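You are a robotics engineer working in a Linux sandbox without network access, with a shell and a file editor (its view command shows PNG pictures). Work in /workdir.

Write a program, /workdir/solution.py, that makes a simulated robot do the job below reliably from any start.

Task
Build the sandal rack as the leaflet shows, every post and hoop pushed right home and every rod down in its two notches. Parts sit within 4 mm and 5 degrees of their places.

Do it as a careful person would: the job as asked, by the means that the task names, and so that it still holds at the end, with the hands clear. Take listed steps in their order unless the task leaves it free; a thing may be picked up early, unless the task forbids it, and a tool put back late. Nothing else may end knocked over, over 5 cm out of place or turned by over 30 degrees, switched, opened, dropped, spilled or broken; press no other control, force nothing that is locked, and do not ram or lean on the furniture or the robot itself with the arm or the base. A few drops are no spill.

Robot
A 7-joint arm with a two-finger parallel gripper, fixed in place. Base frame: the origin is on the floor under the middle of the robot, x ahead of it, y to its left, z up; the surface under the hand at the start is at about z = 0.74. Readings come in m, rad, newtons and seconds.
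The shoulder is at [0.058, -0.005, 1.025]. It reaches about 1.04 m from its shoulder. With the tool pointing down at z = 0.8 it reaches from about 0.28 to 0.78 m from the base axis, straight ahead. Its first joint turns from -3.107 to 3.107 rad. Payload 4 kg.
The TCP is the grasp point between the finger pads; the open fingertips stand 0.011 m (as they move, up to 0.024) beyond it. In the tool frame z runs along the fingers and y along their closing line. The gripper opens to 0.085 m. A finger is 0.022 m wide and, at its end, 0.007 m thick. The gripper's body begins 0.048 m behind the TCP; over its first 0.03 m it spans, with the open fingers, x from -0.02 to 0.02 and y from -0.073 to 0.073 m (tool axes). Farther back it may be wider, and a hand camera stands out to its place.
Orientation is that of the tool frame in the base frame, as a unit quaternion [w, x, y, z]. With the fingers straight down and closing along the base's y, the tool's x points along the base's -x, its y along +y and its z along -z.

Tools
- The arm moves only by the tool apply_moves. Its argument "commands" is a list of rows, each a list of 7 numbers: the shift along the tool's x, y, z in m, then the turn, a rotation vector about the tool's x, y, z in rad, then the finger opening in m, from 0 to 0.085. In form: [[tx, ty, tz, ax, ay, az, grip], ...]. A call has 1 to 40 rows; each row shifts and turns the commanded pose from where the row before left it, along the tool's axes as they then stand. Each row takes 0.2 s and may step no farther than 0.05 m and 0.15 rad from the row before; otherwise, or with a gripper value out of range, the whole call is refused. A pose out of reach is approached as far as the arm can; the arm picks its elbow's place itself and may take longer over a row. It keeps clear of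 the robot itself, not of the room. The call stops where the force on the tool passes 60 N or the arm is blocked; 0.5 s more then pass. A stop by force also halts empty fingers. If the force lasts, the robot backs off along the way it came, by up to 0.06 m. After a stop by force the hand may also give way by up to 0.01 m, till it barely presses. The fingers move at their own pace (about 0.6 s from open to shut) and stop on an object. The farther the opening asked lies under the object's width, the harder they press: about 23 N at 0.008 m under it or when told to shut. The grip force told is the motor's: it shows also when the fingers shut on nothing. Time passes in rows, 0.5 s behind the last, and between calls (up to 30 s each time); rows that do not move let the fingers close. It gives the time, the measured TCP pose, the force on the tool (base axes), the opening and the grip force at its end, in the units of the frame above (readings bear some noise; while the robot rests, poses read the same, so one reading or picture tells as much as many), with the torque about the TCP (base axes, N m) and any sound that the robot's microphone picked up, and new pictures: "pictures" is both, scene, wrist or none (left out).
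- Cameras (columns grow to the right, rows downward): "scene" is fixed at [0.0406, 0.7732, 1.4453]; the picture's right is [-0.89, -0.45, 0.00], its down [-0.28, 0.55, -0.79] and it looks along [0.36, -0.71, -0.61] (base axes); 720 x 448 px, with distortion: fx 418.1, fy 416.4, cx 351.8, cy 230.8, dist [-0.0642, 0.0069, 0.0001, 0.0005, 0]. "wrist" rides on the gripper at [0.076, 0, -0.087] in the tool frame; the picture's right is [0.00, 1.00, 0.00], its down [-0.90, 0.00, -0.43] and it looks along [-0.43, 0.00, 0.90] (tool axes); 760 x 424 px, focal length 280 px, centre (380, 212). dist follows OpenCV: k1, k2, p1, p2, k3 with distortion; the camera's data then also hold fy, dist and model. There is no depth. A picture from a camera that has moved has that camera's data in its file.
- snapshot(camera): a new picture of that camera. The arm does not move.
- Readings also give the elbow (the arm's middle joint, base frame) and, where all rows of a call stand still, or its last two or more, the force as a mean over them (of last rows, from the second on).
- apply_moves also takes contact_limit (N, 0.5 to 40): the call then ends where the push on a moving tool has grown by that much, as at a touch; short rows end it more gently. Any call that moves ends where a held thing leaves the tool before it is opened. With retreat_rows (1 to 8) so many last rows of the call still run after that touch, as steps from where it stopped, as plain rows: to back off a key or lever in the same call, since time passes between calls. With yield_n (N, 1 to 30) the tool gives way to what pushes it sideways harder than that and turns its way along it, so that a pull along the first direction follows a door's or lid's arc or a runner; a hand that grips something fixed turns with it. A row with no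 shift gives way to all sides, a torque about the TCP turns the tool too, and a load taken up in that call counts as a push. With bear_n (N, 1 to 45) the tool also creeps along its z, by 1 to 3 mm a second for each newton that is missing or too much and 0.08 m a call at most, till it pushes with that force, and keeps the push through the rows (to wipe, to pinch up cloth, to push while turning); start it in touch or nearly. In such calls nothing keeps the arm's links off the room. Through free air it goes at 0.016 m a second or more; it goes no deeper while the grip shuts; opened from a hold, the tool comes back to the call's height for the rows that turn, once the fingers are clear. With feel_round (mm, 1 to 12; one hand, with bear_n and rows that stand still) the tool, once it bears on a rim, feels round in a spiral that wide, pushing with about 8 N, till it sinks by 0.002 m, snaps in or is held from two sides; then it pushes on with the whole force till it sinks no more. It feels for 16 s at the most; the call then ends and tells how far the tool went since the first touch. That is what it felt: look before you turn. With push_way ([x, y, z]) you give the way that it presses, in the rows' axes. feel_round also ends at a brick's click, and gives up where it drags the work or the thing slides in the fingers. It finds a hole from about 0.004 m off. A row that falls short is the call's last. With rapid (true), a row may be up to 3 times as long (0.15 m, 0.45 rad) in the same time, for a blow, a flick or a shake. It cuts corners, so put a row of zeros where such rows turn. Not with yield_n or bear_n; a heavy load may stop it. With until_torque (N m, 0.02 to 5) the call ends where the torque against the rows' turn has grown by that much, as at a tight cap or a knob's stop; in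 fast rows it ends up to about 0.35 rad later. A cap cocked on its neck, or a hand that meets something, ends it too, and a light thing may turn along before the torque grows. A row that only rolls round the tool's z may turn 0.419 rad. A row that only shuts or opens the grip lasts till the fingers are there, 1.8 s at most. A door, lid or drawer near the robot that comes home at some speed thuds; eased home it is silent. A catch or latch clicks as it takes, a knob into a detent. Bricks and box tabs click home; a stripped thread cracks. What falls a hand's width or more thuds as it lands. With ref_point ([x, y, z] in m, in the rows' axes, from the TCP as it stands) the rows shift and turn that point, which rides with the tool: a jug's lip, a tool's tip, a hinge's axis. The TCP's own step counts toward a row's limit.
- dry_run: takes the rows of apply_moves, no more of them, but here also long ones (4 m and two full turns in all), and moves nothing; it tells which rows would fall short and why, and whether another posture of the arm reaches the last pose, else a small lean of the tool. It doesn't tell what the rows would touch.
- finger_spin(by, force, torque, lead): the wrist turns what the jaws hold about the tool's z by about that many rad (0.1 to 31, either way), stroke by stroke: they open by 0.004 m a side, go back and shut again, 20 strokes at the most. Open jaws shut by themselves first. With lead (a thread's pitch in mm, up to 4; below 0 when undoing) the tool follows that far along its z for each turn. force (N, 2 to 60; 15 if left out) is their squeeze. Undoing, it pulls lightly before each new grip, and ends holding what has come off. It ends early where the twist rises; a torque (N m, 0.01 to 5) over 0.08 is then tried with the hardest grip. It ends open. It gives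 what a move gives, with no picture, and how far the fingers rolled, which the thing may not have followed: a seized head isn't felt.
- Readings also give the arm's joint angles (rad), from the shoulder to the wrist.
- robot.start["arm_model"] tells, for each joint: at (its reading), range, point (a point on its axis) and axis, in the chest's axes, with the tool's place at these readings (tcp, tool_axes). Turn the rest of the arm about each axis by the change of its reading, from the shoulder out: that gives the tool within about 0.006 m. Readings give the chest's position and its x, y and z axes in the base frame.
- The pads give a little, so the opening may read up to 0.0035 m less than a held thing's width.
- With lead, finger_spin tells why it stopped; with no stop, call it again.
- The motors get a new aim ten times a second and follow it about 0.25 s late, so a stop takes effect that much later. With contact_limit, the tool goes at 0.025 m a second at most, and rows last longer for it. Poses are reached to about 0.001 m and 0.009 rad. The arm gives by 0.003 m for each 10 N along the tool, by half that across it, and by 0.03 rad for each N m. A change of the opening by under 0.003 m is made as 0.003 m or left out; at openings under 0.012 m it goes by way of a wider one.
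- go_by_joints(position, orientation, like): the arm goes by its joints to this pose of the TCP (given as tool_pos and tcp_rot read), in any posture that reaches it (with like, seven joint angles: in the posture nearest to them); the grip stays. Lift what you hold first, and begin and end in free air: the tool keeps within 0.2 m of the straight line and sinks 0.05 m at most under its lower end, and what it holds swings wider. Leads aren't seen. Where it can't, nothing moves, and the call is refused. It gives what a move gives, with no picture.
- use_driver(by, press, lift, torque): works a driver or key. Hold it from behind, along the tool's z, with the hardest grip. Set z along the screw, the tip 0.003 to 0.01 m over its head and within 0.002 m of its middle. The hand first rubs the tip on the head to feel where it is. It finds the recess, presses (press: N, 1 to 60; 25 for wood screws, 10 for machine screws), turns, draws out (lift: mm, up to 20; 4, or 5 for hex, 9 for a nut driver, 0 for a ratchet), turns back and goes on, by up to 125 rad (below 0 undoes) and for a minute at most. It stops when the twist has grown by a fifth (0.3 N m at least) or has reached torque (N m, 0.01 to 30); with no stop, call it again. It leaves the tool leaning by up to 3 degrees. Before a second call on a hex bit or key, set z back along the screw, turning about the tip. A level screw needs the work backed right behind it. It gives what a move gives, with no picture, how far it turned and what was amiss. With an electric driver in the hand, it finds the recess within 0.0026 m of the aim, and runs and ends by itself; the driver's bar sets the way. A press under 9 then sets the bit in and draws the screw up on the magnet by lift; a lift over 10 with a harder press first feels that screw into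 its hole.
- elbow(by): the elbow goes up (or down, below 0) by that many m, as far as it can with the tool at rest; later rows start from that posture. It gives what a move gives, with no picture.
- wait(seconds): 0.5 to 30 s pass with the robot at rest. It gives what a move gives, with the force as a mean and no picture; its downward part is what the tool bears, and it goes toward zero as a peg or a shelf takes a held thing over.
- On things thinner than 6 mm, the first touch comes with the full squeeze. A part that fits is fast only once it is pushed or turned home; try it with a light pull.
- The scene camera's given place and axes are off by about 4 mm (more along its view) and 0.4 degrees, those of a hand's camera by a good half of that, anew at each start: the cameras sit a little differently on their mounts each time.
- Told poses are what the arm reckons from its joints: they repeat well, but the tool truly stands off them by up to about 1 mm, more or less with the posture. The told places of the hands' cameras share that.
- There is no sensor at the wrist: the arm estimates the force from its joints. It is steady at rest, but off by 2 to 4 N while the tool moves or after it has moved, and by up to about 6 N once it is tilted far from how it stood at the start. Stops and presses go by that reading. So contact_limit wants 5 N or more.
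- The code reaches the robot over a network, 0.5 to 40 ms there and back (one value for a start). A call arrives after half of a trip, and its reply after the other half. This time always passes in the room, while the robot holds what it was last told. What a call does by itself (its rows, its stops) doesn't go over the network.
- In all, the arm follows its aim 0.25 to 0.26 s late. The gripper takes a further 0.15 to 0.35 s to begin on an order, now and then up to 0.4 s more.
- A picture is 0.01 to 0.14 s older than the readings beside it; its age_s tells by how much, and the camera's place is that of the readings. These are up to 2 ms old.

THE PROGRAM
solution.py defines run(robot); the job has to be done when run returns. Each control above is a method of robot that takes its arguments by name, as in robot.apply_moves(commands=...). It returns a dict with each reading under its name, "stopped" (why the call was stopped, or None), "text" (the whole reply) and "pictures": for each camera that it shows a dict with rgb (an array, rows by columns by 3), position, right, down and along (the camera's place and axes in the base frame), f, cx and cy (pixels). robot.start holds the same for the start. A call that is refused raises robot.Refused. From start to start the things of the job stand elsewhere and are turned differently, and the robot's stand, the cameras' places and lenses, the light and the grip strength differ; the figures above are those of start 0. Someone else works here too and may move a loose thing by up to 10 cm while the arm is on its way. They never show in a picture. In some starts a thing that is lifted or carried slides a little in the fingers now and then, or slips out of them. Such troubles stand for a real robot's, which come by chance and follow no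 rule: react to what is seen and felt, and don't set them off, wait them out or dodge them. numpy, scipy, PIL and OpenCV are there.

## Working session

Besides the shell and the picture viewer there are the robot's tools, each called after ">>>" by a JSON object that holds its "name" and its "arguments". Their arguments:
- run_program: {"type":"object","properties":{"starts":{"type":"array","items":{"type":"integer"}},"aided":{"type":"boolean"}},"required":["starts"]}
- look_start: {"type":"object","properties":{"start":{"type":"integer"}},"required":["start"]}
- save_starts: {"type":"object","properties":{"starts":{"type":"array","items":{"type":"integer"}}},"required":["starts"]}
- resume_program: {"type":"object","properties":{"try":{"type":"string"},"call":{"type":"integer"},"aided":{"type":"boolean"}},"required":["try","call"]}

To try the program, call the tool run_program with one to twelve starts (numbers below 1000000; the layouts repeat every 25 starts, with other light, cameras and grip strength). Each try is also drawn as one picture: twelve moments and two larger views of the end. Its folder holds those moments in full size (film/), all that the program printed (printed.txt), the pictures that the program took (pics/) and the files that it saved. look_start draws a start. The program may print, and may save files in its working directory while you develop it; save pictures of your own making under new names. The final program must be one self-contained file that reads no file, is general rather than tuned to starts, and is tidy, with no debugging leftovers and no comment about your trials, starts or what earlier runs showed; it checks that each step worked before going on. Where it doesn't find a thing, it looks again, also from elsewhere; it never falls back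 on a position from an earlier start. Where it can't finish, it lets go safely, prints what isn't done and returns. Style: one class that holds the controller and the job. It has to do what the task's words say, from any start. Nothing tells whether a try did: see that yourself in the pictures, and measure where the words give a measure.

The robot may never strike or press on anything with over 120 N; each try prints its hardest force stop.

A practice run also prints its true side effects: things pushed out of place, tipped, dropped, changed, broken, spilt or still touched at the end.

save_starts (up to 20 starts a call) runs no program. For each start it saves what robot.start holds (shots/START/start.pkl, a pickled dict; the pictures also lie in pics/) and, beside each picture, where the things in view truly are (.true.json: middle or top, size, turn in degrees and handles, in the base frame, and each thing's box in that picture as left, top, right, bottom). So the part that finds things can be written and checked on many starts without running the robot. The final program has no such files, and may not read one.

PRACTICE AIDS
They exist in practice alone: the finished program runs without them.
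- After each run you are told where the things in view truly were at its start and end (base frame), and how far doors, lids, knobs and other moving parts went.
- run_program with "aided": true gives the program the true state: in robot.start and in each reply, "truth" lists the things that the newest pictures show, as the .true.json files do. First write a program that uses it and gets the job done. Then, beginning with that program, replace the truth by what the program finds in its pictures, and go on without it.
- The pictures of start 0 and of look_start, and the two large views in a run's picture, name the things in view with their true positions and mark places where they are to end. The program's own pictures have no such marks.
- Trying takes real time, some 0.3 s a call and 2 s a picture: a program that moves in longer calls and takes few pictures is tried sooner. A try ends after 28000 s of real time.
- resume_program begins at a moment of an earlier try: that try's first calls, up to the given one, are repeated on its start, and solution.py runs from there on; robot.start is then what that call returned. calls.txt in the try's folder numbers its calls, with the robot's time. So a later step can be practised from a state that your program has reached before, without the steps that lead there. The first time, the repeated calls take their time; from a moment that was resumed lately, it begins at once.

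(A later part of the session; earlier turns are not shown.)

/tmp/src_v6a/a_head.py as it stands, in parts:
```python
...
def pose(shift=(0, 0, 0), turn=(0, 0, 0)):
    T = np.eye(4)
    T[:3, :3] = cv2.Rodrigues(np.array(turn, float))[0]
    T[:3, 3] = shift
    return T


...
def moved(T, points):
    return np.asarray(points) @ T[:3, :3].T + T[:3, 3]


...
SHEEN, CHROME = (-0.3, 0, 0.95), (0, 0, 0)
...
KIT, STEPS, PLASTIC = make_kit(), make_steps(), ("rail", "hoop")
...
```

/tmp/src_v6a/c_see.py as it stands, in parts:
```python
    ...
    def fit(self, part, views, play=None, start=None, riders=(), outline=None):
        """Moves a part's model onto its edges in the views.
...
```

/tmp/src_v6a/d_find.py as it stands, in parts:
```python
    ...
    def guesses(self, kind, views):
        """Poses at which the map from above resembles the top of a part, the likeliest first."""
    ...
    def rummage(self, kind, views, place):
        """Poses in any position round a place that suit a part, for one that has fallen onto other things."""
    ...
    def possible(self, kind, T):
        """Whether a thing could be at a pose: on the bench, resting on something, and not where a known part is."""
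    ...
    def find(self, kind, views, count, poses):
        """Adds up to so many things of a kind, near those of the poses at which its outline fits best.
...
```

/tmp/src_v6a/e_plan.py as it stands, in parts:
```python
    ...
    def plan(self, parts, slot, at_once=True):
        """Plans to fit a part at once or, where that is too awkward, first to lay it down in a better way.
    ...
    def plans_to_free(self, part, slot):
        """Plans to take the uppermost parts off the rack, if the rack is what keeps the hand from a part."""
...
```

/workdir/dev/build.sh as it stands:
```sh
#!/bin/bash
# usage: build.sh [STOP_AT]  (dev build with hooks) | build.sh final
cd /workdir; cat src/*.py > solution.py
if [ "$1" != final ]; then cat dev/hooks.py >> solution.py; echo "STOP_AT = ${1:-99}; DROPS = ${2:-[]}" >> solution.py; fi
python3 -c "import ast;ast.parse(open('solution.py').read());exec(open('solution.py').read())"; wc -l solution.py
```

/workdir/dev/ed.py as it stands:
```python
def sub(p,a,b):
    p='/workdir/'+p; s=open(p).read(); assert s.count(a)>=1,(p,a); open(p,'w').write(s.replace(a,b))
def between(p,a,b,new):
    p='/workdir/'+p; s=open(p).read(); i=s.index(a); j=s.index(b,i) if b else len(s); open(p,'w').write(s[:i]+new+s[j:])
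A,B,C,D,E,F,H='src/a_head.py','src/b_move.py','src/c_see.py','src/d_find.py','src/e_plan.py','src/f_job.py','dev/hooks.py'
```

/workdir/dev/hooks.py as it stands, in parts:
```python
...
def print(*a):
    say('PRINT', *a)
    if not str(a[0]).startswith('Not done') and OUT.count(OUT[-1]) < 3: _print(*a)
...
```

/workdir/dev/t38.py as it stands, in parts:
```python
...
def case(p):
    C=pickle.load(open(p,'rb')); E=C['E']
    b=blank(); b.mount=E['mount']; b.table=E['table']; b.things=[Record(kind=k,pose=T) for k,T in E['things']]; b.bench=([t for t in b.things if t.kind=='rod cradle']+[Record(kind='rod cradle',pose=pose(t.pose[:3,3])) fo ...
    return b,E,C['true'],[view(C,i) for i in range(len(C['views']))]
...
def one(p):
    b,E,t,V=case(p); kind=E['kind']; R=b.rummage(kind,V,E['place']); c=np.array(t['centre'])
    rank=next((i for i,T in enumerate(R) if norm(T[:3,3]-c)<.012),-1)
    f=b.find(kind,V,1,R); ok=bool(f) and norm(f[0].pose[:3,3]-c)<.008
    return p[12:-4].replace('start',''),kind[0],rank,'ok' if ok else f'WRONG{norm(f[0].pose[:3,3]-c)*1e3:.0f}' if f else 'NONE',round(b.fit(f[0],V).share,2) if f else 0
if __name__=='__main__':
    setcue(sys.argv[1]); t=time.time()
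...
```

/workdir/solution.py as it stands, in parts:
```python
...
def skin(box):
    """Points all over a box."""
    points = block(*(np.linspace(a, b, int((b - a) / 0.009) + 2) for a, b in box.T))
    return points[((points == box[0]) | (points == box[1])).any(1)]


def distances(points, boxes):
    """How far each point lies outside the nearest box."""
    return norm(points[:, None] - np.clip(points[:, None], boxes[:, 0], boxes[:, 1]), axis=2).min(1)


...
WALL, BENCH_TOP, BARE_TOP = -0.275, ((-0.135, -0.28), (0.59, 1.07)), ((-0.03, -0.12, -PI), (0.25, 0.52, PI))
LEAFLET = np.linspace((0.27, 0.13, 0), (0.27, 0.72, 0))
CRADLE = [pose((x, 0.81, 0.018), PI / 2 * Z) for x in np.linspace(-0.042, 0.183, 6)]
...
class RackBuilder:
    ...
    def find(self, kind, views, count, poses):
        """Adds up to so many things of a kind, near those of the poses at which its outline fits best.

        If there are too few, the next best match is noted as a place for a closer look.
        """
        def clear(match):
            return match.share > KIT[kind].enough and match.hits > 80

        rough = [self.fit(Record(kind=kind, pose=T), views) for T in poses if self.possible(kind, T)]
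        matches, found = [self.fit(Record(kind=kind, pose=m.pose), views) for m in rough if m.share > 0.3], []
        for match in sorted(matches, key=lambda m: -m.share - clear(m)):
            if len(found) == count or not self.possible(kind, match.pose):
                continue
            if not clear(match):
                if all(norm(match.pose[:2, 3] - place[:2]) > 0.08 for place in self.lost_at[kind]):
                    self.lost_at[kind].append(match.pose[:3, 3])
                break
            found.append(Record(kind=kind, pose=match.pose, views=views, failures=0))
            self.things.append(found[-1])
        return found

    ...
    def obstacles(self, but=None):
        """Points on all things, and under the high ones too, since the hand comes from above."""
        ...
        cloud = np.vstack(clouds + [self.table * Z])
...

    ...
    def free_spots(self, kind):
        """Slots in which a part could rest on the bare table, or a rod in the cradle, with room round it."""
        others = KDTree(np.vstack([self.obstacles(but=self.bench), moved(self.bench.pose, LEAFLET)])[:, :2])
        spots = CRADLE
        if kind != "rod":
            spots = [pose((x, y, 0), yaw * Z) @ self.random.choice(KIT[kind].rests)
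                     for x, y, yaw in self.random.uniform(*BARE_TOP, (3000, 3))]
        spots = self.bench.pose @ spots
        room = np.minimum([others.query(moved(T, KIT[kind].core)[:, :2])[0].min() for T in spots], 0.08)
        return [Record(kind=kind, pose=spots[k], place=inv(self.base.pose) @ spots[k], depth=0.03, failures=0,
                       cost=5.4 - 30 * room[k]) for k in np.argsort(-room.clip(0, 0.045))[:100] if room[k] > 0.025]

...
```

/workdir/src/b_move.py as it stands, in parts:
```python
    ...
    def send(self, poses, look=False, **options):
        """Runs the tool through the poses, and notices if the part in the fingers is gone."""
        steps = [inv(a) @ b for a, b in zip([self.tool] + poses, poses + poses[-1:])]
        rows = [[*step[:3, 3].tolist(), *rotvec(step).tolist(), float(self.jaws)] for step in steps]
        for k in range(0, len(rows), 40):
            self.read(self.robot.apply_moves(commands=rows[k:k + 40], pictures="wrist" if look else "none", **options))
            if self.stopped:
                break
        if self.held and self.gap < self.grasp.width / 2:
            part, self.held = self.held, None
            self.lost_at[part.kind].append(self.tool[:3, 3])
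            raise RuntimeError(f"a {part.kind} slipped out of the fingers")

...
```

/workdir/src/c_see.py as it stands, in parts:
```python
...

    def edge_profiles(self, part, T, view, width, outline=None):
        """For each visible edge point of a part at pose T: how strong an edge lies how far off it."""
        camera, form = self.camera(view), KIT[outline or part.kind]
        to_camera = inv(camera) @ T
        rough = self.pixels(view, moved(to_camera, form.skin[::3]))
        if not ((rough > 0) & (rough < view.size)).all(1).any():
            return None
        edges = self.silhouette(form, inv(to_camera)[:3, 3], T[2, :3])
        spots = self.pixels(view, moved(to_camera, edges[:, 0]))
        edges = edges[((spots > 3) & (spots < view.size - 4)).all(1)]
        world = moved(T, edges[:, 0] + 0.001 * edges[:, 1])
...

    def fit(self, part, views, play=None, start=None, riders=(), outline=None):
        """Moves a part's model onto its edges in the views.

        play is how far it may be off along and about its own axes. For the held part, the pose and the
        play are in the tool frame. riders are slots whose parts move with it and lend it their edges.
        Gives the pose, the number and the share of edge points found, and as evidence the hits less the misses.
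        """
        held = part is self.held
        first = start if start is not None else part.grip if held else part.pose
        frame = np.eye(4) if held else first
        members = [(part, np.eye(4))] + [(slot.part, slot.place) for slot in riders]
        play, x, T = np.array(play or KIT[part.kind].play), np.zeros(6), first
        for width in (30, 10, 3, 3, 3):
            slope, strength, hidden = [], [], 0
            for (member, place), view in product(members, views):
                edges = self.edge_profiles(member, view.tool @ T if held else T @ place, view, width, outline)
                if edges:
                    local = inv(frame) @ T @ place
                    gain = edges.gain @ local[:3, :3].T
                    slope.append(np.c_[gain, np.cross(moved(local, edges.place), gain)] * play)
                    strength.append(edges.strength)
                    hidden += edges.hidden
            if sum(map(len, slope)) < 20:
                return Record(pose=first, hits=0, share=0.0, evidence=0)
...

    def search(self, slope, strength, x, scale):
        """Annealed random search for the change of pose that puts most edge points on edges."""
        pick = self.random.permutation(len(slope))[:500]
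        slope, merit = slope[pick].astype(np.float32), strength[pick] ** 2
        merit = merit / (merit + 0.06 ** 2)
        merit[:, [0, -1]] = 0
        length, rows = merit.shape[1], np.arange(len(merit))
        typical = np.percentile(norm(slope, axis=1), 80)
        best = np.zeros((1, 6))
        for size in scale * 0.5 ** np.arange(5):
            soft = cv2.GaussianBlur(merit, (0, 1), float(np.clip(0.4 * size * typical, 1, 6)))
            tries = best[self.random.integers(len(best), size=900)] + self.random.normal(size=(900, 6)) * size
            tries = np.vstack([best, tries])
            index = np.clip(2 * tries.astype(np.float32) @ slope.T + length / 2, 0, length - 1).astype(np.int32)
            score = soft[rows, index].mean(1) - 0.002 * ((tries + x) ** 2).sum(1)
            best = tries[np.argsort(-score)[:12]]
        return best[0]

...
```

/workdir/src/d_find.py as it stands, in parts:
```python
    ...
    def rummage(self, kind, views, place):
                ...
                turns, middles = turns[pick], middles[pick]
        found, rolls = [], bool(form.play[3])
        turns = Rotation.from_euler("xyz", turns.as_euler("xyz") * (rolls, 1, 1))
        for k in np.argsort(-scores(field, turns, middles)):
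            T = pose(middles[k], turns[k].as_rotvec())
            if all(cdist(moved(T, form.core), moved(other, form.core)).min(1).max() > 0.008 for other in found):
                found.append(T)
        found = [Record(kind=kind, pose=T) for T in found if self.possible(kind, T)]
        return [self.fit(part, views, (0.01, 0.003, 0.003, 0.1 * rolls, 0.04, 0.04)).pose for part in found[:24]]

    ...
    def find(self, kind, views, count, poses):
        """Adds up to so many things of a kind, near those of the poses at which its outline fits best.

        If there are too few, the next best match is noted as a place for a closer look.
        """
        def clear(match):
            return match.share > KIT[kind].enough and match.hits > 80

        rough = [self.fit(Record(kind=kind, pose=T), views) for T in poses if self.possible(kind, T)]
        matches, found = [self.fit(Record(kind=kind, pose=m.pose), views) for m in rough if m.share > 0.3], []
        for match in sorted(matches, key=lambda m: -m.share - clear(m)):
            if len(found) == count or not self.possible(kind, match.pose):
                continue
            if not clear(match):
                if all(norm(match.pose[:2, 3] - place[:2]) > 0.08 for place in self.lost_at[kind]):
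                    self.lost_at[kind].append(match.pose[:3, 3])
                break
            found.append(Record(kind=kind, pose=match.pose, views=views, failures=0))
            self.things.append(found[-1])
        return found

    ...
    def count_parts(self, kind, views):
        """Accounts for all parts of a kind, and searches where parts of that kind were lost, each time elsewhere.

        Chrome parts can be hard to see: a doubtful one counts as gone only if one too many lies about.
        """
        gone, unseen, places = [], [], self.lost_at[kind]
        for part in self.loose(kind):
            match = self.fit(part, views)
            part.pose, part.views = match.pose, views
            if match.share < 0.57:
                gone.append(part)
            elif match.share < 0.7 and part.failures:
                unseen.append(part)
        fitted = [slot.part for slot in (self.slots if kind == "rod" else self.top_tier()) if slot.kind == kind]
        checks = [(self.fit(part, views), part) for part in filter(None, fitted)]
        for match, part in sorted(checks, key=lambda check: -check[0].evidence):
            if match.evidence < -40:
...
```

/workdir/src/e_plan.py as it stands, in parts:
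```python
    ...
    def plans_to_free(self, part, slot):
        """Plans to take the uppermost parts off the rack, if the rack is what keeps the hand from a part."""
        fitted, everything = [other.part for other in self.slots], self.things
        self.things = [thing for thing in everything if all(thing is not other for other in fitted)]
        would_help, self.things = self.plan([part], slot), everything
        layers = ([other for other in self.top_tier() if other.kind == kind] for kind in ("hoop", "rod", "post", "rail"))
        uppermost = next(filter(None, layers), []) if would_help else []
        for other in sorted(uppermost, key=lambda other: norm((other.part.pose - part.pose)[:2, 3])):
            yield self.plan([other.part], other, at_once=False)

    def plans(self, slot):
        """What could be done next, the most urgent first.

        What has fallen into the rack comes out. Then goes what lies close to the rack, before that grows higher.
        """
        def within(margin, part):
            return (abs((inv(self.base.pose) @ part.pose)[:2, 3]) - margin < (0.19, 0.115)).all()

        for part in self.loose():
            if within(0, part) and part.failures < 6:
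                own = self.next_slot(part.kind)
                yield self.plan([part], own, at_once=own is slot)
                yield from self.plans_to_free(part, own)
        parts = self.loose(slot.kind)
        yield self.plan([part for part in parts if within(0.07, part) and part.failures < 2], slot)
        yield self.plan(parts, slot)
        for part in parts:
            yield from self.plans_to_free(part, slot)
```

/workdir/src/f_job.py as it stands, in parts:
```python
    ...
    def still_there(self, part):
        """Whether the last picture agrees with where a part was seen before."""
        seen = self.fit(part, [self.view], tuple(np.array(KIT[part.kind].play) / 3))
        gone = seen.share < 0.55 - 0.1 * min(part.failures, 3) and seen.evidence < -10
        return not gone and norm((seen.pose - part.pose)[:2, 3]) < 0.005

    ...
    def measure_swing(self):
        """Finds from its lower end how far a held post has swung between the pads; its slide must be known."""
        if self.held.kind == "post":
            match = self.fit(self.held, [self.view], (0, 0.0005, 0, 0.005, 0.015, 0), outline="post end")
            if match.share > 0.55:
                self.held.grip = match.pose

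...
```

```bash
cd /workdir/dev; cat > tt.py <<'EOF'
from ed import *
sub(B,'''        if self.held and self.gap < self.grasp.width / 2:''','''        if self.held and (self.gap < self.grasp.width / 2 or "left the tool" in str(self.stopped)):''')
sub(C,'''view, width, outline=None):''','''view, width, form=None):''')
sub(C,'''KIT[outline or part.kind]''','''form or KIT[part.kind]''')
sub(C,'''riders=(), outline=None):''','''riders=(), form=None):''')
sub(C,'''view, width, outline)''','''view, width, form)''')
sub(F,'''outline="post end")''','''form=KIT["post end"])''')
sub(H,'''riders=(), outline=None''','''riders=(), form=None''')
sub(C,'''    def search(self, slope''','''    def recognise(self, thing, views, play=None):
        """Fits a loose thing. Lying chrome may show by its stripe or as a whole: the best match counts."""
        form, match = KIT[thing.kind], self.fit(thing, views, play)
        for afar in (0, np.inf):
            if form.solids[0][1] == SHEEN and abs(thing.pose[2, 0]) < 0.5 and 0.2 < match.share < 0.7:
                other = self.fit(thing, views, play, form=Record(**{**vars(form), "afar": afar}))
                match = max(match, other, key=attrgetter("share"))
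        return match

    def search(self, slope''')
sub(D,'''        return [self.fit(part, views, (0.01, 0.003, 0.003, 0.1 * rolls, 0.04, 0.04)).pose for part in found[:24]]''',
'''        play = (0.01, 0.003, 0.003, 0.1 * rolls, *[0.007 / form.core[:, 0].max()] * 2)
        return [self.recognise(part, views, play).pose for part in found[:24]]''')
sub(D,'''        rough = [self.fit(Record(kind=kind, pose=T), views) for T in poses if self.possible(kind, T)]
        matches, found = [self.fit(Record(kind=kind, pose=m.pose), views) for m in rough if m.share > 0.3], []''',
'''        rough = [self.recognise(Record(kind=kind, pose=T), views) for T in poses if self.possible(kind, T)]
        matches, found = [self.recognise(Record(kind=kind, pose=m.pose), views) for m in rough if m.share > 0.3], []''')
sub(D,'''                if all(norm(match.pose[:2, 3] - place[:2]) > 0.08 for place in self.lost_at[kind]):
''','''                new = all(norm(match.pose[:2, 3] - place[:2]) > 0.08 for place in self.lost_at[kind])
                if new and match.share > KIT[kind].enough - 0.08:
''')
sub(D,'''            match = self.fit(part, views)
            part.pose, part.views''','''            match = self.recognise(part, views)
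            part.pose, part.views''')
sub(F,'''        seen = self.fit(part, [self.view], tuple''','''        seen = self.recognise(part, [self.view], tuple''')
sub(E,'''        yield self.plan(parts, slot)
        for part in parts:
            yield from self.plans_to_free(part, slot)
''','''        yield self.plan(parts, slot)
''')
sub(E,'''            yield self.plan([other.part], other, at_once=False)''','''            if other.tries < 3:
                yield self.plan([other.part], other, at_once=False)''')
EOF
python3 tt.py && ./build.sh && sed -i 's/round(b.fit(f\[0\],V).share,2)/round(b.recognise(f[0],V).share,2)/' t38.py && OMP_NUM_THREADS=1 python3 t38.py 0
```

```text
1496 solution.py
0 40 of 54 554 s; ranks [4, 5, 6, 8, 9, 9, 10, 12] shares ['p0.65', 'p0.68', 'p0.68', 'p0.69', 'p0.69', 'r0.69', 'r0.7', 'p0.7']
    18_6_0 p -1 NONE 0; 18_6_3 p -1 NONE 0; 19_0_0 p -1 NONE 0; 19_11_1 p -1 WRONG420 0.65; 22_20_0 p -1 NONE 0; 22_22_0 p -1 NONE 0; 22_24_0 p -1 NONE 0; 22_9_2 p -1 NONE 0; 22_9_4 p -1 NONE 0; 23_12_1 r 11 WRONG171 0.88; 23_13_1 p -1 NONE 0; 23_13_3 p 0 NONE 0; 23_18_0 p -1 NONE 0; 23_23_0 p -1 NONE 0;
```

```bash
cd /workdir/dev; cat > t41.py <<'EOF'
from t38 import *
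for n in "18_6_0 18_6_3 19_0_0 19_11_1 22_20_0 22_22_0 22_24_0 22_9_2 22_9_4 23_12_1 23_13_1 23_13_3 23_18_0 23_23_0".split():
    a,b_,c=n.split('_'); b,E,t,V=case(f'/tmp/cases/0{a}_start{b_}_{c}.pkl')
    base=[x for x in b.things if x.kind=='base'][0]
    print(n,t['centre'],t['tilt'],t['foot_top_z'],'place',E['place'].round(2),'d',norm(t['centre'][:2]-E['place'][:2]).round(2),'inbase',moved(inv(base.pose),t['centre']).round(3),'bench',moved(inv(b.bench.pose),t['centre']).round(3))
EOF
python3 t41.py
```

```text
18_6_0 [0.441, -0.139, 0.805] 0 [0.745, 0.865] place [ 0.45 -0.09  1.02] d 0.05 inbase [-0.07  0.05  0.07] bench [0.08 0.33 0.06]
18_6_3 [0.505, -0.327, 0.8] 0 [0.74, 0.86] place [ 0.53 -0.29  1.14] d 0.04 inbase [-0.24 -0.05  0.06] bench [0.14 0.14 0.06]
19_0_0 [0.603, 0.01, 0.822] 22 [0.762, 0.881] place [0.58 0.02 1.02] d 0.02 inbase [ 0.15 -0.1   0.08] bench [0.24 0.53 0.08]
19_11_1 [0.32, -0.002, 0.929] 0 [0.869, 0.989] place [ 0.32 -0.    0.94] d 0.0 inbase [0.16 0.09 0.19] bench [0.01 0.57 0.19]
22_20_0 [0.333, -0.495, 0.806] 0 [0.746, 0.866] place [ 0.33 -0.5   1.11] d 0.0 inbase [-0.48  0.12  0.07] bench [-0.03 -0.07  0.07]
22_22_0 [0.282, -0.445, 0.806] 0 [0.746, 0.866] place [ 0.28 -0.45  1.04] d 0.0 inbase [-0.34  0.24  0.07] bench [-0.03  0.03  0.07]
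22_24_0 [0.53, -0.076, 0.805] 0 [0.745, 0.865] place [ 0.53 -0.05  1.02] d 0.02 inbase [-0.06 -0.03  0.07] bench [0.17 0.34 0.07]
22_9_2 [0.463, 0.038, 0.805] 0 [0.745, 0.865] place [0.46 0.04 1.02] d 0.0 inbase [0.17 0.02 0.07] bench [0.15 0.56 0.07]
22_9_4 [0.272, -0.58, 0.83] 0 [0.77, 0.89] place [ 0.27 -0.57  1.1 ] d 0.01 inbase [-0.45  0.21  0.09] bench [-0.04 -0.06  0.09]
23_12_1 [0.442, 0.184, 0.769] 15 [0.747, 0.79] place [0.49 0.34 0.76] d 0.16 inbase [ 0.04 -0.27  0.03] bench [0.08 0.65 0.03]
23_13_1 [0.333, -0.495, 0.806] 0 [0.746, 0.866] place [ 0.33 -0.49  0.81] d 0.0 inbase [-0.42  0.19  0.07] bench [-0.03 -0.03  0.07]
23_13_3 [0.697, -0.46, 0.748] 90 [0.739, 0.757] place [ 0.47 -0.31  1.04] d 0.27 inbase [-0.4  -0.18  0.01] bench [0.34 0.01 0.01]
23_18_0 [0.387, -0.295, 0.806] 0 [0.746, 0.866] place [ 0.39 -0.3   0.81] d 0.0 inbase [-0.3   0.14  0.07] bench [0.03 0.08 0.07]
23_23_0 [0.612, -0.115, 0.805] 0 [0.745, 0.865] place [ 0.61 -0.11  1.02] d 0.0 inbase [ 0.16 -0.09  0.07] bench [0.25 0.4  0.07]
```

```bash
cd /workdir/dev; cat > t41.py <<'EOF'
from t38 import *
def one(n):
    a,b_,c=n.split('_'); b,E,t,V=case(f'/tmp/cases/0{a}_start{b_}_{c}.pkl'); kind=E['kind']
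    R=b.rummage(kind,V,E['place'])+[T for T in b.guesses(kind,V) if b.possible(kind,T)][:240]
    t0=time.time()
    f=b.find(kind,V,4,R)
    return n,round(time.time()-t0),[(int(norm(p.pose[:3,3]-t['centre'])*1e3),moved(inv(b.bench.pose),p.pose[:3,3]).round(2).tolist(),round(b.fit(p,V).share,2).item(),round(b.recognise(p,V).share,2).item(),int(b.recognise(p,V).hits)) for p in f]
if __name__=='__main__':
  for r in Pool(2).map(one,"18_6_0 18_6_3 19_0_0 19_11_1 22_24_0 22_9_2 22_9_4 23_13_3".split(),1): print(*r)
EOF
OMP_NUM_THREADS=1 python3 t41.py
```

```text
18_6_0 33 [(1, [0.08, 0.33, 0.07], 0.93, 0.93, 545)]
18_6_3 29 [(1, [0.14, 0.14, 0.06], 0.87, 0.87, 641), (241, [0.34, 0.27, 0.01], 0.53, 0.59, 283)]
19_0_0 43 []
19_11_1 41 [(419, [0.31, 0.33, 0.02], 0.42, 0.65, 332)]
22_24_0 33 [(0, [0.17, 0.34, 0.07], 0.93, 0.93, 765), (167, [0.3, 0.26, 0.01], 0.54, 0.55, 96)]
22_9_2 30 [(1, [0.15, 0.56, 0.07], 0.9, 0.9, 560)]
22_9_4 27 [(1, [-0.04, -0.06, 0.09], 0.83, 0.82, 477)]
23_13_3 29 [(8, [0.33, 0.02, 0.01], 0.53, 0.59, 167)]
```

```bash
cd /workdir/dev; cat > tt.py <<'EOF'
from ed import *
sub(A,'''LEAFLET = np.linspace((0.27, 0.13, 0), (0.27, 0.72, 0))''','''LEAFLET = np.array(((0.27, 0.13, 0), (0.41, 0.72, 0.03)))''')
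sub(E,'''        others = KDTree(np.vstack([self.obstacles(but=self.bench), moved(self.bench.pose, LEAFLET)])[:, :2])''',
'''        others = KDTree(np.vstack([self.obstacles(but=self.bench), moved(self.bench.pose, skin(LEAFLET))])[:, :2])''')
sub(D,'''        If there are too few, the next best match is noted as a place for a closer look.
        """
        def clear(match):
            return match.share > KIT[kind].enough and match.hits > 80
''','''        If there are too few, the next best match is noted as a place for a closer look.
        The leaflet's foot resembles a lying post, so it takes a better match there.
        """
        def clear(match):
            at_leaflet = self.bench and not distances((inv(self.bench.pose) @ match.pose)[None, :3, 3], LEAFLET[None])
            return match.share > KIT[kind].enough + (0.1 if at_leaflet else 0) and match.hits > 80
''')
EOF
python3 tt.py && ./build.sh && OMP_NUM_THREADS=1 python3 t41.py; tail -2 ../solution.py
```

```text
1498 solution.py
18_6_0 29 [(1, [0.08, 0.33, 0.07], 0.93, 0.93, 545)]
18_6_3 26 [(1, [0.14, 0.14, 0.06], 0.87, 0.87, 641)]
19_0_0 43 []
19_11_1 40 []
22_24_0 33 [(0, [0.17, 0.34, 0.07], 0.93, 0.93, 765)]
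22_9_2 31 [(1, [0.15, 0.56, 0.07], 0.9, 0.9, 560)]
22_9_4 27 [(1, [-0.04, -0.06, 0.09], 0.83, 0.82, 477)]
23_13_3 28 [(8, [0.33, 0.02, 0.01], 0.53, 0.59, 167)]
    open('trace.txt', 'w').write('\n'.join(OUT) + '\n'); pickle.dump(LOG, open('log.pkl', 'wb'))
STOP_AT = 99; DROPS = []
```

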